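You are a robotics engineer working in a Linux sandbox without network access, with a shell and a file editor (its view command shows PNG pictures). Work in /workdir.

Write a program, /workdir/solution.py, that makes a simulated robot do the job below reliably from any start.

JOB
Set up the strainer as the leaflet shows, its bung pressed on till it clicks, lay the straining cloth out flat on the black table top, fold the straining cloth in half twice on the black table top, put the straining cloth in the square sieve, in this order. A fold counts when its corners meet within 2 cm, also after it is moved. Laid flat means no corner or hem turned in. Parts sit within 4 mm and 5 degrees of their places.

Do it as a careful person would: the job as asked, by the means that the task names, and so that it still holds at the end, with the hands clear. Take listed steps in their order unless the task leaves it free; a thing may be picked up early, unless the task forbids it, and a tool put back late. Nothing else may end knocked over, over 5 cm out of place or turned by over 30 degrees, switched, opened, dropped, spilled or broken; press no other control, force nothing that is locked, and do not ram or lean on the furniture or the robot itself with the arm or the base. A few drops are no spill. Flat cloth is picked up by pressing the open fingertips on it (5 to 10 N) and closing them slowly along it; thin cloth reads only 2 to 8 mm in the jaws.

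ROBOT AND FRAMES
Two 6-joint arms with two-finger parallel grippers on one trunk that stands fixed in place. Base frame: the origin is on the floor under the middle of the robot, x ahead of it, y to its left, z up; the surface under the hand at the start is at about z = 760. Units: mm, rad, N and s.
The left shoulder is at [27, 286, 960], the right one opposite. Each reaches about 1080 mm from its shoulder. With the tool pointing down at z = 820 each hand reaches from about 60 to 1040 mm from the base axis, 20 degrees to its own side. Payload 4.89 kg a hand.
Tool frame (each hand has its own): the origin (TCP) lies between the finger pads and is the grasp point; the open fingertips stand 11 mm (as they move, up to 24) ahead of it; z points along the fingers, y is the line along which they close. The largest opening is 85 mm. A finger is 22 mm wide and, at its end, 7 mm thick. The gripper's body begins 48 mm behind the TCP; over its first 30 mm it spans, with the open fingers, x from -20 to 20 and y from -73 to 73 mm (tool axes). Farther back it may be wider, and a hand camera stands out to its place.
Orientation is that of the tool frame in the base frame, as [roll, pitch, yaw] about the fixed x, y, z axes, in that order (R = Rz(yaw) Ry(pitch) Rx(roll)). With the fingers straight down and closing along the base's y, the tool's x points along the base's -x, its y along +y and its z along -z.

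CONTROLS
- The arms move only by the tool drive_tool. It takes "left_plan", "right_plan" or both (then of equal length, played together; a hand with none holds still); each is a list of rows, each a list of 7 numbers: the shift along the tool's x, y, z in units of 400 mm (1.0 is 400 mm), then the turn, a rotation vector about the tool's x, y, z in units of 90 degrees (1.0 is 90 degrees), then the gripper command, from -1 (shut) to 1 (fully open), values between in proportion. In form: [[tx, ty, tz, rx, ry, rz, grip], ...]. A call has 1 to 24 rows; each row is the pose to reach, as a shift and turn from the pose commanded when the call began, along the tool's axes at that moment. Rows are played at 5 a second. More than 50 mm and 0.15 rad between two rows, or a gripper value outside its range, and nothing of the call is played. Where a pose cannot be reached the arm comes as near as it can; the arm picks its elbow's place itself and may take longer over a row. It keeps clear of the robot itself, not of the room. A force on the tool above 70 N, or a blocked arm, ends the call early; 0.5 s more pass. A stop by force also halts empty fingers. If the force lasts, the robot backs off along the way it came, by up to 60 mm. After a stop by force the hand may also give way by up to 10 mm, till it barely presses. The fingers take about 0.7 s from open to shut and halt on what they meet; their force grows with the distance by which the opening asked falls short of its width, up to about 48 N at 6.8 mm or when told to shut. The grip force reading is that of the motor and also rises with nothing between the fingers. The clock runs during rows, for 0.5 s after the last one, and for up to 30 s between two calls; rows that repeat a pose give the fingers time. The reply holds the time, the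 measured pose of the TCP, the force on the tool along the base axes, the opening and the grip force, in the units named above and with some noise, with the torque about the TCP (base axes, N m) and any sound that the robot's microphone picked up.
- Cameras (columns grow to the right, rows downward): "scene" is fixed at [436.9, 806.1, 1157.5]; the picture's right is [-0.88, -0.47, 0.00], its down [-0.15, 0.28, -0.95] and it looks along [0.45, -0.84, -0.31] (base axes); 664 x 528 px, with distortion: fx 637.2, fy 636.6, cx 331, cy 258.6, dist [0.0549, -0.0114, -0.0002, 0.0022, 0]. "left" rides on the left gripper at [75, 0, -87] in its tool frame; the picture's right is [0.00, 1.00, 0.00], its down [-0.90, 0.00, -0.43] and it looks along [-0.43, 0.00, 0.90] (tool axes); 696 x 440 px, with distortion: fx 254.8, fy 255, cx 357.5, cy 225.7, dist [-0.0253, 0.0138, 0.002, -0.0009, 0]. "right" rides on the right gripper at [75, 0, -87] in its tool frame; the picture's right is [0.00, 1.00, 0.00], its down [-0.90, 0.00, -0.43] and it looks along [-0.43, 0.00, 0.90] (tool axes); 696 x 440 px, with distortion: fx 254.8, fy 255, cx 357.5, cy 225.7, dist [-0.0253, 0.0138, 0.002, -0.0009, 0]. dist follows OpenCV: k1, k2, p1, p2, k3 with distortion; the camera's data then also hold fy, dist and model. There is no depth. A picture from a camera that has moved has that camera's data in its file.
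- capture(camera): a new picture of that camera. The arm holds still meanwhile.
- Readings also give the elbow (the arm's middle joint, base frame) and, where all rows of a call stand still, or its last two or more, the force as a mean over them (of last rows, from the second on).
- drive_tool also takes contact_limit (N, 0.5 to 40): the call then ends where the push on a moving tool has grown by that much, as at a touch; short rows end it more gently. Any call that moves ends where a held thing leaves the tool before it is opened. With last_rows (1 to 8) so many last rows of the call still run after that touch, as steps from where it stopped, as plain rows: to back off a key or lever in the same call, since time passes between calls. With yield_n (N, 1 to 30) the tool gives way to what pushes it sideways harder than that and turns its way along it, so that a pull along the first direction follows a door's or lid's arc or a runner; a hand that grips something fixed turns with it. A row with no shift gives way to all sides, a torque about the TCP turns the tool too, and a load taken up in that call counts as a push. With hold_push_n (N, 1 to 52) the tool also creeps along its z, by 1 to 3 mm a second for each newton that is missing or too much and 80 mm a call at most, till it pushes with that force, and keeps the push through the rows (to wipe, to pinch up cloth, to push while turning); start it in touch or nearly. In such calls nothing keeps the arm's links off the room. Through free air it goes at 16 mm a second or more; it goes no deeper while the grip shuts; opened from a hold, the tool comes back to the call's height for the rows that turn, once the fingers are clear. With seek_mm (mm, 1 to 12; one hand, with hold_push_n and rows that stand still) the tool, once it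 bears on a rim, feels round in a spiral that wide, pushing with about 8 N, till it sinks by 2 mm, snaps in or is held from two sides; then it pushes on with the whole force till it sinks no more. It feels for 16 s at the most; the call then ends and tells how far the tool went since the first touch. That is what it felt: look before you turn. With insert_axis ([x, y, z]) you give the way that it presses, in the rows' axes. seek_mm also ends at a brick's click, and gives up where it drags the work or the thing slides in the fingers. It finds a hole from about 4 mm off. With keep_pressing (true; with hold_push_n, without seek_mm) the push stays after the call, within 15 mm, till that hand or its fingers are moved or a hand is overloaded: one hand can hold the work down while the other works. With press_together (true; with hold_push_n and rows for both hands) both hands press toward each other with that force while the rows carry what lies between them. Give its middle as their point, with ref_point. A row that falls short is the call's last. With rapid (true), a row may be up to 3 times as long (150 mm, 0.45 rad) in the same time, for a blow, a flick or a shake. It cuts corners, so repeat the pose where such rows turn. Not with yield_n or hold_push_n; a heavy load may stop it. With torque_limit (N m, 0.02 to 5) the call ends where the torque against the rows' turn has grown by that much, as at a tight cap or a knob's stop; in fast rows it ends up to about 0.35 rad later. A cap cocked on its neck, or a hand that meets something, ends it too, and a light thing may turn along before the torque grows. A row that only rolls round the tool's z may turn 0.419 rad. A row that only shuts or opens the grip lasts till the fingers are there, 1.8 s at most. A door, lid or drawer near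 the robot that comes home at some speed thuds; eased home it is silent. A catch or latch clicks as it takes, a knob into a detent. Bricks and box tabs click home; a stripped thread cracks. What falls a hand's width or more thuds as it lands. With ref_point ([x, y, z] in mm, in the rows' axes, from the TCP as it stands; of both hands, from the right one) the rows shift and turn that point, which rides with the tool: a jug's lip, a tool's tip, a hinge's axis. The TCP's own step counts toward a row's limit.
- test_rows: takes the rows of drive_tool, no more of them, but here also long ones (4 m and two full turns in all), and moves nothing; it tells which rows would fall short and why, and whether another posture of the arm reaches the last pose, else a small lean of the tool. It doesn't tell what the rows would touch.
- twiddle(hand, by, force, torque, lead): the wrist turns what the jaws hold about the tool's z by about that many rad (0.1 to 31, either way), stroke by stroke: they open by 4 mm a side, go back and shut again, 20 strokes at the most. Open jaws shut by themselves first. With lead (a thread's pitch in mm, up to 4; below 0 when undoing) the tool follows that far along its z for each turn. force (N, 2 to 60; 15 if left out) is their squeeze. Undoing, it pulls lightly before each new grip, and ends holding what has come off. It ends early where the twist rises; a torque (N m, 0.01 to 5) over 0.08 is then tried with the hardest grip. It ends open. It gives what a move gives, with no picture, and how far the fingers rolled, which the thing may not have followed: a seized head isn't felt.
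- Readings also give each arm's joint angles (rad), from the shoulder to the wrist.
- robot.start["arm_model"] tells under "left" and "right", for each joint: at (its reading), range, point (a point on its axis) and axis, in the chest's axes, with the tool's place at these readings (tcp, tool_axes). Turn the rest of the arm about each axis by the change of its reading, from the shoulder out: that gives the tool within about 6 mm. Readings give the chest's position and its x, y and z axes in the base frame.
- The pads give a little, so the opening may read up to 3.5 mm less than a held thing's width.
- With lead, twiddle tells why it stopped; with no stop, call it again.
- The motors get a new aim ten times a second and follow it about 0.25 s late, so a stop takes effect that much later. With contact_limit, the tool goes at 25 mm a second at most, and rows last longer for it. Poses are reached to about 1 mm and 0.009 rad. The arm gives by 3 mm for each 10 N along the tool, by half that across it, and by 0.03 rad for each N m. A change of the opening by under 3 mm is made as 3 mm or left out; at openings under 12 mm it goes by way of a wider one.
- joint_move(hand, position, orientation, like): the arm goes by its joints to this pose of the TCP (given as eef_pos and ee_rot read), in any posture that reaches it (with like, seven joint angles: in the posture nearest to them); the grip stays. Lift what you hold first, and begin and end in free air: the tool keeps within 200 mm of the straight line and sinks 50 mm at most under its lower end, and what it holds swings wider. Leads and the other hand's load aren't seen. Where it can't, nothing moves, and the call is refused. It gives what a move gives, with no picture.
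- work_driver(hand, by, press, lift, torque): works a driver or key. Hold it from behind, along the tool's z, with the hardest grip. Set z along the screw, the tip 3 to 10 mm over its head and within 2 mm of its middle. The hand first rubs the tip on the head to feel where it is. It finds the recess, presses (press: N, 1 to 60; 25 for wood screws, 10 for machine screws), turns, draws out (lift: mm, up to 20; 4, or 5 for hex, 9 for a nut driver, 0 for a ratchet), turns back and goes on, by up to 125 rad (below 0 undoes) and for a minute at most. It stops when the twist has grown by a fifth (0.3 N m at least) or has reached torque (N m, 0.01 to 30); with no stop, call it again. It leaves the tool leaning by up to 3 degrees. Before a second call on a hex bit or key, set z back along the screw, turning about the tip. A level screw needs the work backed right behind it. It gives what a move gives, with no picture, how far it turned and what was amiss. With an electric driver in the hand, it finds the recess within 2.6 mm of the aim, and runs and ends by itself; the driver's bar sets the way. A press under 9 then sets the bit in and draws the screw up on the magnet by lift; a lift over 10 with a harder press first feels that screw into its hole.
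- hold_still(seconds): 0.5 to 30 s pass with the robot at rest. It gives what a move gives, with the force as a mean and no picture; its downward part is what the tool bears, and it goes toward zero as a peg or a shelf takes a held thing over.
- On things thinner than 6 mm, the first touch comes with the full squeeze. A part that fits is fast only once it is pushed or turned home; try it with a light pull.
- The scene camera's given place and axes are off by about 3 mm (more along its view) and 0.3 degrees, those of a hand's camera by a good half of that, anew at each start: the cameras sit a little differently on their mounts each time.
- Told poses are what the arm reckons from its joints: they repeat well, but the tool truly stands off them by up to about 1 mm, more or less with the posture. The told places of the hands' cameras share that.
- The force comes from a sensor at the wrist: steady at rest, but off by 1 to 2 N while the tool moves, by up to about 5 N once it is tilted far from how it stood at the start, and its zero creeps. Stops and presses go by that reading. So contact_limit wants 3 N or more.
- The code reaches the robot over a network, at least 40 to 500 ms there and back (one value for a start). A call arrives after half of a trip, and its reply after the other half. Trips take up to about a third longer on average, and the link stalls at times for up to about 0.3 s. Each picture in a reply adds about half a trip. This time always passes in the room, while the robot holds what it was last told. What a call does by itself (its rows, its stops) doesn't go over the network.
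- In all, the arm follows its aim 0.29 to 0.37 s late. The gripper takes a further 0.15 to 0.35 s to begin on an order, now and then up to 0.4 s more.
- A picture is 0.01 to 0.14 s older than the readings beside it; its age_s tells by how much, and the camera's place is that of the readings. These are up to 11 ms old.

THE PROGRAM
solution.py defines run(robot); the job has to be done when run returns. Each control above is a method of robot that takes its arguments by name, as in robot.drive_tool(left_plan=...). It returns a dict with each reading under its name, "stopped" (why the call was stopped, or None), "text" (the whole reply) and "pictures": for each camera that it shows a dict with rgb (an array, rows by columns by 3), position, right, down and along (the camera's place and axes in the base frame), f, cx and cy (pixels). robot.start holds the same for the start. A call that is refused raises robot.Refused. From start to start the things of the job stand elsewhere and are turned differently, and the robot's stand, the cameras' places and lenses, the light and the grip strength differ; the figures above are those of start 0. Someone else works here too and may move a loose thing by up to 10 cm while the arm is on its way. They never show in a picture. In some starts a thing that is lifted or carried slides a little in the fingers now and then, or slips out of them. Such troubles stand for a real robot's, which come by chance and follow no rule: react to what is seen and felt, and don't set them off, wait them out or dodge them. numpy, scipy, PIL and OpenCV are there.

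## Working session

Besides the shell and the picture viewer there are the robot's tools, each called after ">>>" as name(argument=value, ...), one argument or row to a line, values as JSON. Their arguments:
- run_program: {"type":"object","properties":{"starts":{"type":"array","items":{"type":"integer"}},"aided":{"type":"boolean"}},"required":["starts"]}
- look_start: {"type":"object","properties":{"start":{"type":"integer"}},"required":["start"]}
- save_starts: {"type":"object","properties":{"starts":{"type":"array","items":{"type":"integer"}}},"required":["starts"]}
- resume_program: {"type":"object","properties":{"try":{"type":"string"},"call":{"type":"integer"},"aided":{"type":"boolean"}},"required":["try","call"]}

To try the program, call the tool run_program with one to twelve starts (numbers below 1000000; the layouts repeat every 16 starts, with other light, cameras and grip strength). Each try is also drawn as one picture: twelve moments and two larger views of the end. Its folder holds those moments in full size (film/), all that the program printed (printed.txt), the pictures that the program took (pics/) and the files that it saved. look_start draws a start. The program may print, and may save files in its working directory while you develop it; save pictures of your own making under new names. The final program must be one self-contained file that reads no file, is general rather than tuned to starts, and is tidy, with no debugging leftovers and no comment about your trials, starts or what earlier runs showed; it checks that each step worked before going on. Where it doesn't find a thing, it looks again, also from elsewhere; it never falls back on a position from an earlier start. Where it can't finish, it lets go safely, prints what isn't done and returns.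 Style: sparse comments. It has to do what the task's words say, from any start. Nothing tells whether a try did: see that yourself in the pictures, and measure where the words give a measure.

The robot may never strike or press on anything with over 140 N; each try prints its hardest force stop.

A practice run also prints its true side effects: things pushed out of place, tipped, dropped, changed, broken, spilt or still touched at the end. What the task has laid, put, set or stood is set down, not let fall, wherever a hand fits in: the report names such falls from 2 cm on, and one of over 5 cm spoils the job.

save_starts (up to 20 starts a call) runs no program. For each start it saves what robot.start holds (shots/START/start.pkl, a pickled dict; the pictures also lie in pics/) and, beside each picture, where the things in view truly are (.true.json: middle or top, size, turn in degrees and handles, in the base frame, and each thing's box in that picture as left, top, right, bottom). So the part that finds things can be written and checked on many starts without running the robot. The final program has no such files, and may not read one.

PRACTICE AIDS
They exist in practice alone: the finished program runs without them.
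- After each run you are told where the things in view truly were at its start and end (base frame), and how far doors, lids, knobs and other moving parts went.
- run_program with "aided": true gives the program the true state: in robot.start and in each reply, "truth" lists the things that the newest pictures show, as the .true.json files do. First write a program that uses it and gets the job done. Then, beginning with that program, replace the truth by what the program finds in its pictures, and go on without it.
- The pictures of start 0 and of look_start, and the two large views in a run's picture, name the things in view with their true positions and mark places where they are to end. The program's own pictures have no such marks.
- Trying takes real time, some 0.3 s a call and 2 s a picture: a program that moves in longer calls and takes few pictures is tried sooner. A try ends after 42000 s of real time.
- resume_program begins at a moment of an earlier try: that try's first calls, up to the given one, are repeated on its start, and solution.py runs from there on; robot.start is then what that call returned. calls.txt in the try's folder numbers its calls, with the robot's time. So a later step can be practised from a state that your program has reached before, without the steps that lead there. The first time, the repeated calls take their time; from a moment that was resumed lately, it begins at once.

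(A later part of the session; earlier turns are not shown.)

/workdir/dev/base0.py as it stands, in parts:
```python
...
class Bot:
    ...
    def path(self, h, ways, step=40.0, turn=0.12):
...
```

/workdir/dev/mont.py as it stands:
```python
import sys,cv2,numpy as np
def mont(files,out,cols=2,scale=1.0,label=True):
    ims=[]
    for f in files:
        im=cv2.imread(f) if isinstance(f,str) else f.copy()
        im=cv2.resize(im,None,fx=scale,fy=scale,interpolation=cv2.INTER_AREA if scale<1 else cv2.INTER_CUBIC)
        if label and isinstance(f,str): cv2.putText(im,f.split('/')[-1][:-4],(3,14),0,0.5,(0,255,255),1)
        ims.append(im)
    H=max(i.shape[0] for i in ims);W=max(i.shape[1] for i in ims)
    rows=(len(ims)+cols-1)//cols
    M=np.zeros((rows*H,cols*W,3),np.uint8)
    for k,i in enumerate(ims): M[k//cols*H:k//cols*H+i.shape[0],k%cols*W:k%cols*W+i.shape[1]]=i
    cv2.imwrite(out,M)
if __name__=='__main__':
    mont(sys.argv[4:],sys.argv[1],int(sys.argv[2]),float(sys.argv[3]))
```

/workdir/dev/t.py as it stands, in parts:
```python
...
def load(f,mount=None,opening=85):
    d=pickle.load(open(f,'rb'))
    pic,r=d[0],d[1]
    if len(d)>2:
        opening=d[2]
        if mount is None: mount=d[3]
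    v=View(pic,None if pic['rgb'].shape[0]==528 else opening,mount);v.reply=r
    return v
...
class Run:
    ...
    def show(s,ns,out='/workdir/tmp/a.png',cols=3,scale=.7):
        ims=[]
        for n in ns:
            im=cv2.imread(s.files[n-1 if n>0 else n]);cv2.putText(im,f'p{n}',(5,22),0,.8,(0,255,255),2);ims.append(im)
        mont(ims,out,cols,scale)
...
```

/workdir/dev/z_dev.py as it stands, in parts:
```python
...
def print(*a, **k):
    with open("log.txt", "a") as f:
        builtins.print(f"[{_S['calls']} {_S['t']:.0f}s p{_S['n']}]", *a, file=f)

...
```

View /workdir/start0/pics/000_scene.png

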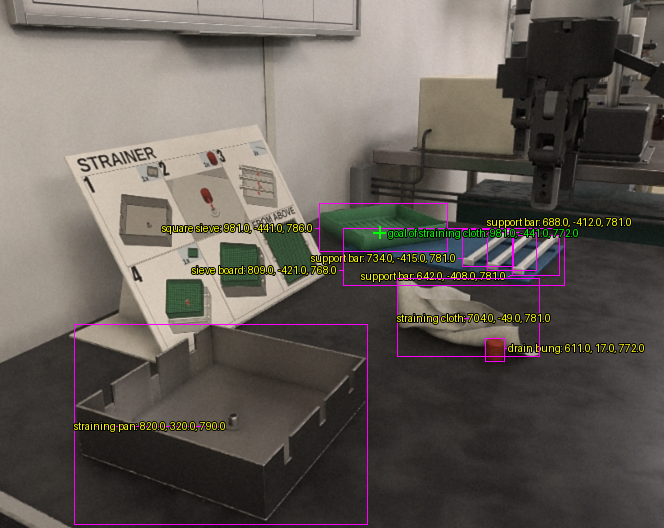

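```bash
cd /workdir; cat > tmp/lay.py <<'E'
import json,glob,numpy as np,cv2,sys
sys.path.insert(0,'dev')
from mont import mont
ims=[]
for s in range(16):
    T={}
    for f in glob.glob(f'shots/{s}/pics/*.true.json'):
        d=json.load(open(f))
        d=d if isinstance(d,list) else d.get('things',d)
        for t in d:
            if 'centre' in t: T[(t['name'],tuple(np.round(t['centre'])))]=t
            else: T[(t['name'],0)]=t
    if s==0:
        for k,t in T.items(): print(json.dumps(t)[:400])
    print(s,[(k[0].split()[-1],[int(x) for x in t['centre'][:2]],int(t.get('turn',t.get('yaw',0)) or 0)) for k,t in sorted(T.items(),key=lambda kv:kv[0][0]) if 'centre' in t])
E
python3 tmp/lay.py
```

```text
{"name": "straining pan", "centre": [820.0, 320.0, 790.0], "size": [221.0, 221.0, 60.0], "yaw": 2.0, "tilt": 0, "foot_top_z": [760.0, 820.0], "box": [381, 266, 534, 386]}
{"name": "support bar", "centre": [642.0, -408.0, 781.0], "size": [241.0, 20.0, 11.0], "yaw": -94.0, "tilt": 0, "foot_top_z": [776.0, 787.0], "box": [-9, 236, 66, 253]}
{"name": "support bar", "centre": [688.0, -412.0, 781.0], "size": [241.0, 20.0, 11.0], "yaw": -94.0, "tilt": 0, "foot_top_z": [776.0, 787.0], "box": [-9, 260, 78, 278]}
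{"name": "support bar", "centre": [734.0, -415.0, 781.0], "size": [241.0, 20.0, 11.0], "yaw": -94.0, "tilt": 0, "foot_top_z": [776.0, 787.0], "box": [-10, 282, 89, 301]}
{"name": "square sieve", "centre": [981.0, -441.0, 786.0], "size": [208.0, 208.0, 36.0], "yaw": -36.0, "tilt": 0, "foot_top_z": [768.0, 804.0], "box": [-18, 330, 115, 432]}
{"name": "drain bung", "centre": [611.0, 17.0, 772.0], "size": [24.0, 24.0, 24.0], "yaw": -37.0, "tilt": 0, "foot_top_z": [760.0, 784.0], "box": [247, 207, 269, 227]}
{"name": "straining cloth", "centre": [704.0, -49.0, 781.0], "corners": [[728.0, 11.0, 779.0], [560.0, -20.0, 761.0], [695.0, -150.0, 777.0], [779.0, -68.0, 778.0]], "top_z": 834.0, "own_corners": [[677.0, -96.0, 761.0], [776.0, -86.0, 761.0], [753.0, -32.0, 826.0], [560.0, -20.0, 761.0]], "lies_open": 0.21, "box": [163, 182, 261, 305]}
{"name": "black table top", "top": [775.0, 0.0, 760.0], "size": [760.0, 1200.0], "yaw": 0.0}
{"name": "square sieve", "top": [981.0, -441.0, 772.0], "size": [200.0, 200.0], "yaw": -36.0}
{"name": "sieve board", "centre": [809.0, -421.0, 768.0], "size": [250.0, 380.0, 16.0], "yaw": -94.0, "tilt": 0, "foot_top_z": [760.0, 776.0], "box": [-13, 221, 126, 359]}
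0 [('bung', [611, 17], -37), ('board', [809, -421], -94), ('sieve', [981, -441], -36), ('cloth', [704, -49], 0), ('pan', [820, 320], 2), ('bar', [642, -408], -94), ('bar', [688, -412], -94), ('bar', [734, -415], -94)]
1 [('bung', [481, 263], 53), ('board', [635, -261], -104), ('sieve', [766, -334], -81), ('cloth', [673, 99], 0), ('pan', [667, 469], -141), ('bar', [472, -221], -104), ('bar', [516, -232], -104), ('bar', [561, -243], -104)]
2 [('bar', [700, 480], -2), ('bung', [479, -12], 13), ('board', [626, -423], -103), ('sieve', [790, -474], -160), ('cloth', [682, -127], 0), ('pan', [644, 215], -148), ('bar', [463, -385], -103), ('bar', [507, -395], -103), ('bar', [552, -406], -103)]
3 [('bung', [940, 148], 103), ('board', [682, -378], -77), ('sieve', [835, -387], -166), ('cloth', [765, -6], 0), ('pan', [806, 313], 170), ('bar', [518, -417], -77), ('bar', [563, -406], -77), ('bar', [608, -396], -77)]
4 [('bung', [600, -11], 85), ('board', [775, -266], -97), ('sieve', [865, -310], 130), ('cloth', [728, 100], 0), ('pan', [678, 451], -97), ('bar', [609, -246], -97), ('bar', [654, -251], -97), ('bar', [700, -257], -97)]
5 [('bar', [800, 580], -2), ('bung', [936, 157], -37), ('board', [681, -390], -74), ('sieve', [842, -354], -122), ('cloth', [765, -47], 0), ('pan', [739, 355], -43), ('bar', [519, -435], -74), ('bar', [563, -423], -74), ('bar', [608, -410], -74)]
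6 [('bung', [538, 76], 91), ('board', [655, -224], -92), ('sieve', [795, -268], 28), ('cloth', [727, 66], 0), ('pan', [732, 388], 85), ('bar', [487, -219], -92), ('bar', [533, -220], -92), ('bar', [579, -222], -92)]
7 [('bung', [465, 168], 95), ('board', [565, -290], -84), ('sieve', [668, -323], -39), ('cloth', [624, -8], 0), ('pan', [602, 342], -81), ('bar', [398, -309], -84), ('bar', [443, -303], -84), ('bar', [489, -298], -84)]
8 [('bar', [650, 630], -2), ('bung', [433, 184], 74), ('board', [542, -237], -72), ('sieve', [809, -303], 104), ('leaflet', [927, 86], -89), ('cloth', [642, 58], 0), ('pan', [561, 418], 4), ('bar', [382, -289], -72), ('bar', [426, -275], -72), ('bar', [470, -261], -72)]
9 [('bar', [650, 580], -2), ('bung', [530, 333], -34), ('board', [603, -349], -92), ('sieve', [721, -437], -57), ('leaflet', [916, -45], -89), ('cloth', [670, -17], 0), ('pan', [709, 381], 85), ('bar', [436, -344], -92), ('bar', [481, -345], -92), ('bar', [527, -347], -92)]
10 [('bar', [650, 630], -2), ('bung', [409, 85], 19), ('board', [566, -345], -80), ('sieve', [719, -381], -30), ('leaflet', [868, 82], -94), ('cloth', [664, 48], 0), ('pan', [518, 347], 6), ('bar', [401, -375], -80), ('bar', [446, -367], -80), ('bar', [491, -358], -80)]
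11 [('bar', [650, 680], -2), ('bung', [418, 229], -152), ('board', [664, -266], -80), ('sieve', [813, -315], -119), ('cloth', [683, 138], 0), ('pan', [615, 437], -71), ('bar', [498, -294], -80), ('bar', [544, -286], -80), ('bar', [589, -279], -80)]
12 [('bar', [750, 630], -2), ('bung', [527, 192], -175), ('board', [691, -268], -103), ('sieve', [807, -313], 33), ('cloth', [718, 46], 0), ('pan', [727, 451], 103), ('bar', [528, -228], -103), ('bar', [572, -239], -103), ('bar', [617, -250], -103)]
13 [('bar', [700, 630], -2), ('bung', [423, 261], -119), ('board', [661, -294], -85), ('sieve', [774, -347], -131), ('cloth', [659, 8], 0), ('pan', [719, 371], -17), ('bar', [494, -309], -85), ('bar', [540, -305], -85), ('bar', [585, -301], -85)]
14 [('bar', [800, 480], -2), ('bung', [536, 3], 159), ('board', [813, -448], -83), ('sieve', [923, -453], -20), ('cloth', [807, -68], 0), ('pan', [761, 275], -25), ('bar', [647, -467], -83), ('bar', [692, -462], -83), ('bar', [738, -457], -83)]
15 [('bar', [650, 630], -2), ('bung', [418, 138], 112), ('board', [525, -182], -95), ('sieve', [673, -222], -9), ('leaflet', [920, 94], -92), ('cloth', [678, 65], 0), ('pan', [678, 359], 85), ('bar', [358, -166], -95), ('bar', [404, -170], -95), ('bar', [450, -175], -95)]
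```

```bash
cd /workdir/runs; cat 010_start1/log.txt | cut -c1-200; echo; cat 010_start0/log.txt | cut -c1-220 | head -70; ls 010_start0; cat 010_start0/printed.txt | tail -5
```

```text
[15 29s p8] pan [666.66 468.46   0.69 221.12] {'left': array([ 0.51, -0.39, -2.6 ,  0.  , -0.  , -0.  ]), 'right': array([0., 0., 0., 0., 0., 0.])}
[19 35s p10] bung [479.94 262.21 773.89] [0. 0. 1.] [-186.71 -206.25   13.89]
[32 56s p11] touch [-0.21  0.23 -4.41] [-0.5 -0.9 -0.2]
[33 66s p11]    >> the left tool went since the first touch: [0.1, -0.8, -6.1] | heard: snap | stopped in row 12 (left hand): it sank and bears again, or is held from two sides; the commanded pose is 
[33 66s p11] pushed [ -0.31  -0.67 -10.81] [-1.  -1.4  4. ]
[39 74s p13] bung [666.35 467.81 778.21] [0. 0. 1.] [-0.21 -0.73 18.21]
[39 74s p13] done: the bung
[46 90s p16] bar [ 470.82 -221.26  782.05    1.33   -0.  ] 1.0
[54 103s p17] in hand [0.15 0.32 0.22] [-0.13 -0.13] 0.6779661016949152
[61 116s p18] insert (0, 0, 0) [-0.07  0.05  0.71] [-0.4 -0.6  0.7] [ 0.08 -0.11 -0.02]
[70 134s p21] bar [ 515.37 -232.12  782.13    1.33   -0.  ] 0.9782608695652174
[78 146s p22] in hand [-0.14  0.37  0.22] [-0.14 -0.19] 0.6896551724137931
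[85 160s p23] insert (0, 0, 0) [0.51 0.37 0.96] [ 0.2 -0.3  0.6] [ 0.1  -0.06  0.  ]
[93 173s p26] bar [ 561.51 -244.83  779.13    1.33   -0.  ] 1.0
[107 202s p28] bar [445.32  41.35 765.91   1.57   0.  ] 1.0
[115 214s p29] in hand [0.07 0.7  0.3 ] [-0.02 -0.36] 0.6896551724137931
[122 227s p30] insert (0, 0, 0) [0.11 0.55 1.55] [-0.2 -0.4  0.1] [ 0.04 -0.02 -0.01]
[128 236s p32] seated? 0 [ 0.3  -0.13  0.6   0.    0.  ] 0.9635627530364372
[128 236s p32] seated? 1 [ 0.39 -0.37  0.57  0.01 -0.  ] 0.9818840579710145
[128 236s p32] seated? 2 [ 0.   -0.59  0.45  0.    0.  ] 0.8115942028985508
[128 236s p32] done: the bars
[132 243s p34] sieve [ 767.14 -335.23  800.96    0.15    0.     -0.03  209.81] 0.8504273504273504
[132 243s p34] sieve off [ 102.14 -803.9   -43.54] -30.518340817965484
[138 253s p34] sieve width 2.7
[148 275s p36] sieve [422.4   49.85 796.28  -0.01  -0.01  -0.02 209.93] 0.9955947136563876
[148 275s p36] sieve off [-242.6  -418.83  -48.22] -39.78471806507348
[154 287s p36] sieve width 2.7
[156 288s p37] sieve in hand [0. 0. 0.] [0. 0. 0.] 0.0
[158 293s p38] sieve in hand [-0. -0.  0.] [0. 0. 0.] 0.0
[163 301s p38] insert (0, 0) [ 0.5  -0.54 -0.17] [ 0.  -0.5 -1.8] [-0.07  0.18  0.  ]
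[169 310s p40] sieve [665.34 466.93 846.25   0.68   0.01  -0.01 208.85] 0.9601769911504425
[169 310s p40] sieve off [ 0.34 -1.75  1.75] -0.24582234649018392
[169 310s p40] done: the sieve

[15 28s p8] pan [820.   319.86   0.03 221.83] {'left': array([-0.38,  0.03, -1.32,  0.  ,  0.  , -0.  ]), 'right': array([0., 0., 0., 0., 0., 0.])}
[20 38s p10] bung [610.23  17.54 774.9 ] [0. 0. 1.] [-209.77 -302.32   14.9 ]
[33 60s p11] touch [ 0.6  -0.44 -0.48] [-0.3  0.1  0.7]
[34 65s p11]    >> the left tool went since the first touch: [-2.3, 0.8, -5.9] | stopped in row 3 (left hand): it sank and bears again, or is held from two sides; the commanded pose is now the measured one
[34 65s p11] pushed [-1.3   0.46 -6.38] [-1.3 -0.2  3.6]
[40 74s p13] bung [818.96 319.13 784.77] [0. 0. 1.] [-1.05 -0.33 24.77]
[47 87s p13]    >> heard: snap
[47 87s p13] pressed [ 0.84  0.47 -6.97] [-13.4   1.5  51.6]
[52 93s p15] bung [820.11 319.57 781.23] [0. 0. 1.] [ 0.09  0.11 21.23]
[52 93s p15] done: the bung
[58 103s p18] bar [ 642.53 -409.4   775.89    1.49   -0.  ] 1.0
[67 122s p18]    >> stopped in row 7 (right hand): the held thing left the tool; the commanded pose is now the measured one
[67 122s p18] the bars: stopped in row 7 (right hand): the held thing left the tool; the commanded pose is now the measured one
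[77 139s p21] bar [ 591.68 -354.81  764.63    1.36   -0.  ] 0.8442028985507246
[83 150s p21] the bars: the fingers met something on the way down
[92 165s p24] bar [ 548.26 -434.05  764.41    1.36    0.  ] 0.8043478260869565
[108 197s p26] bar [486.96 112.26 770.97   1.57  -0.  ] 0.8260869565217391
[116 211s p27] in hand [-2.86 -0.16  0.06] [0.01 0.52] 0.5084745762711864
[123 222s p28] insert (0, 0, 0) [-0.05 -0.72 20.81] [-0.2 -0.5  0.1] [ 0.08 -0.02 -0.01]
[129 230s p28] insert (0, 1, 0) [-0.22 -0.02  5.71] [-0.1 -0.1  1.4] [ 0.05  0.08 -0.01]
[135 237s p28] insert (0, -1, 0) [-0.88  0.08 21.41] [-0.7 -0.5  0.2] [ 0.13 -0.1  -0.01]
[141 244s p28] insert (2, 0, 0) [ 0.55  0.02 20.51] [-0.3 -0.7 -0.2] [ 0.1  -0.06  0.  ]
[147 251s p28] insert (-2, 0, 0) [-0.15 -0.65 23.41] [-0.4 -0.4  0.5] [ 0.06 -0.01  0.  ]
[153 260s p28] insert (0, 0.6, 0.008) [-0.54 -0.18  5.91] [-0.3 -0.5  1.5] [-0.04  0.03 -0.14]
[159 267s p28] insert (0, -0.6, -0.008) [ 0.54  0.35 21.01] [-0.1  0.   1. ] [-0.02 -0.14 -0.02]
[165 274s p28] insert (0, 0.6, -0.008) [-1.03  0.15 14.41] [-0.3 -0.8 -0.8] [ 0.03 -0.04  0.03]
[171 281s p28] insert (0, -0.6, 0.008) [ 0.01 -0.08 19.01] [-0.5  2.2 -0.7] [ 0.18 -0.01 -0.2 ]
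[177 288s p28] insert (0, 2, 0) [ 0.21  0.68 22.61] [-0.2 -0.6 -0.2] [ 0.02 -0.01  0.03]
[183 295s p28] insert (0, -2, 0) [-0.01 -0.42 20.71] [-0.9  3.1 -1.2] [ 0.14 -0.07 -0.22]
[184 296s p28] the bars: the bar doesn't go into its notches
[197 318s p31] bar [ 688.43 -412.97  775.76    1.49   -0.  ] 1.0
[214 354s p33] bar [499.18 112.46 759.45   1.49   0.06] 0.427536231884058
[214 354s p33] the bars: the bar can't be made out
[223 368s p36] bar [ 734.2  -416.49  775.63    1.49    0.  ] 1.0
[241 405s p38] bar [498.35 128.83 771.82   1.44   0.13] 0.30597014925373134
[241 405s p38] the bars: the bar can't be made out
[250 420s p41] bar [ 900.47 -387.23  774.86    0.94    0.01] 0.5615942028985508
[250 420s p41] the bars: the bar can't be made out
[259 434s p44] bar [ 906.8  -378.75  775.84    0.94    0.  ] 0.44565217391304346
[259 434s p44] the bars: the bar can't be made out
[268 448s p47] bar [ 899.11 -388.8   775.45    0.94   -0.01] 0.6195652173913043
[268 448s p47] the bars: no way to reach the bar
[277 463s p50] bar [ 899.99 -387.61  774.26    0.94    0.01] 0.6268115942028986
[277 463s p50] the bars: no way to reach the bar
[286 477s p53] bar [ 899.85 -387.65  774.88    0.94    0.01] 0.6086956521739131
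[286 477s p53] the bars: no way to reach the bar
[295 491s p56] bar [ 907.17 -378.44  774.46    0.94    0.  ] 0.5144927536231884
[295 491s p56] the bars: the bar can't be made out
[304 505s p59] bar [ 899.69 -388.07  774.7     0.94    0.  ] 0.6086956521739131
[304 505s p59] the bars: no way to reach the bar
[313 519s p62] bar [ 906.73 -378.66  773.76    0.94    0.01] 0.44565217391304346
[313 519s p62] the bars: the bar can't be made out
[322 533s p65] bar [ 907.38 -377.99  774.3     0.94    0.  ] 0.5398550724637681
[322 533s p65] the bars: the bar can't be made out
[331 547s p68] bar [ 899.73 -387.8   774.78    0.94    0.01] 0.6304347826086957
[331 547s p68] the bars: no way to reach the bar
[340 561s p71] bar [ 900.38 -387.07  774.3     0.94    0.01] 0.5905797101449275
[340 561s p71] the bars: the bar can't be made out
[349 575s p74] bar [ 901.58 -386.15  773.4     0.94    0.02] 0.5398550724637681
[349 575s p74] the bars: the bar can't be made out
[352 580s p74] Traceback (most recent call last):
  File "solution.py", line 1445, in run
    main(Spy(robot))
    ~~~~^^^^^^^^^^^^
  File "solution.py", line 1452, in main
    job.set_up()
    ~~~~~~~~~~^^
  File "solution.py", line 1398, in set_up
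    self.persist("the bars", self.fit_bars_step, 20)
    ~~~~~~~~~~~~^^^^^^^^^^^^^^^^^^^^^^^^^^^^^^^^^^^^
calls.txt
film
film.png
log.txt
meta.pkl
pics
printed.txt
solution.py
<run_path>.GiveUp: no success with the bars
```

```bash
cd /workdir; cat > tmp/v.py <<'E'
from t import *
r=Run('010_start1'); r.show([10,17,37,38],cols=2,scale=.8)
E
cd dev && python3 ../tmp/v.py; PYTHONPATH=/workdir/dev python3 ../tmp/v.py
```

```text
Traceback (most recent call last):
  File "/workdir/dev/../tmp/v.py", line 1, in <module>
    from t import *
ModuleNotFoundError: No module named 't'
Traceback (most recent call last):
  File "/workdir/dev/../tmp/v.py", line 1, in <module>
    from t import *
  File "/workdir/dev/t.py", line 3, in <module>
    for _f in sorted(glob.glob('/workdir/dev/[a-y]_*.py')): exec(compile(open(_f).read(),_f,'exec'))
                                                            ~~~~^^^^^^^^^^^^^^^^^^^^^^^^^^^^^^^^^^^^
  File "/workdir/dev/a_head.py", line 2, in <module>
    import cv2
ModuleNotFoundError: No module named 'cv2'
```

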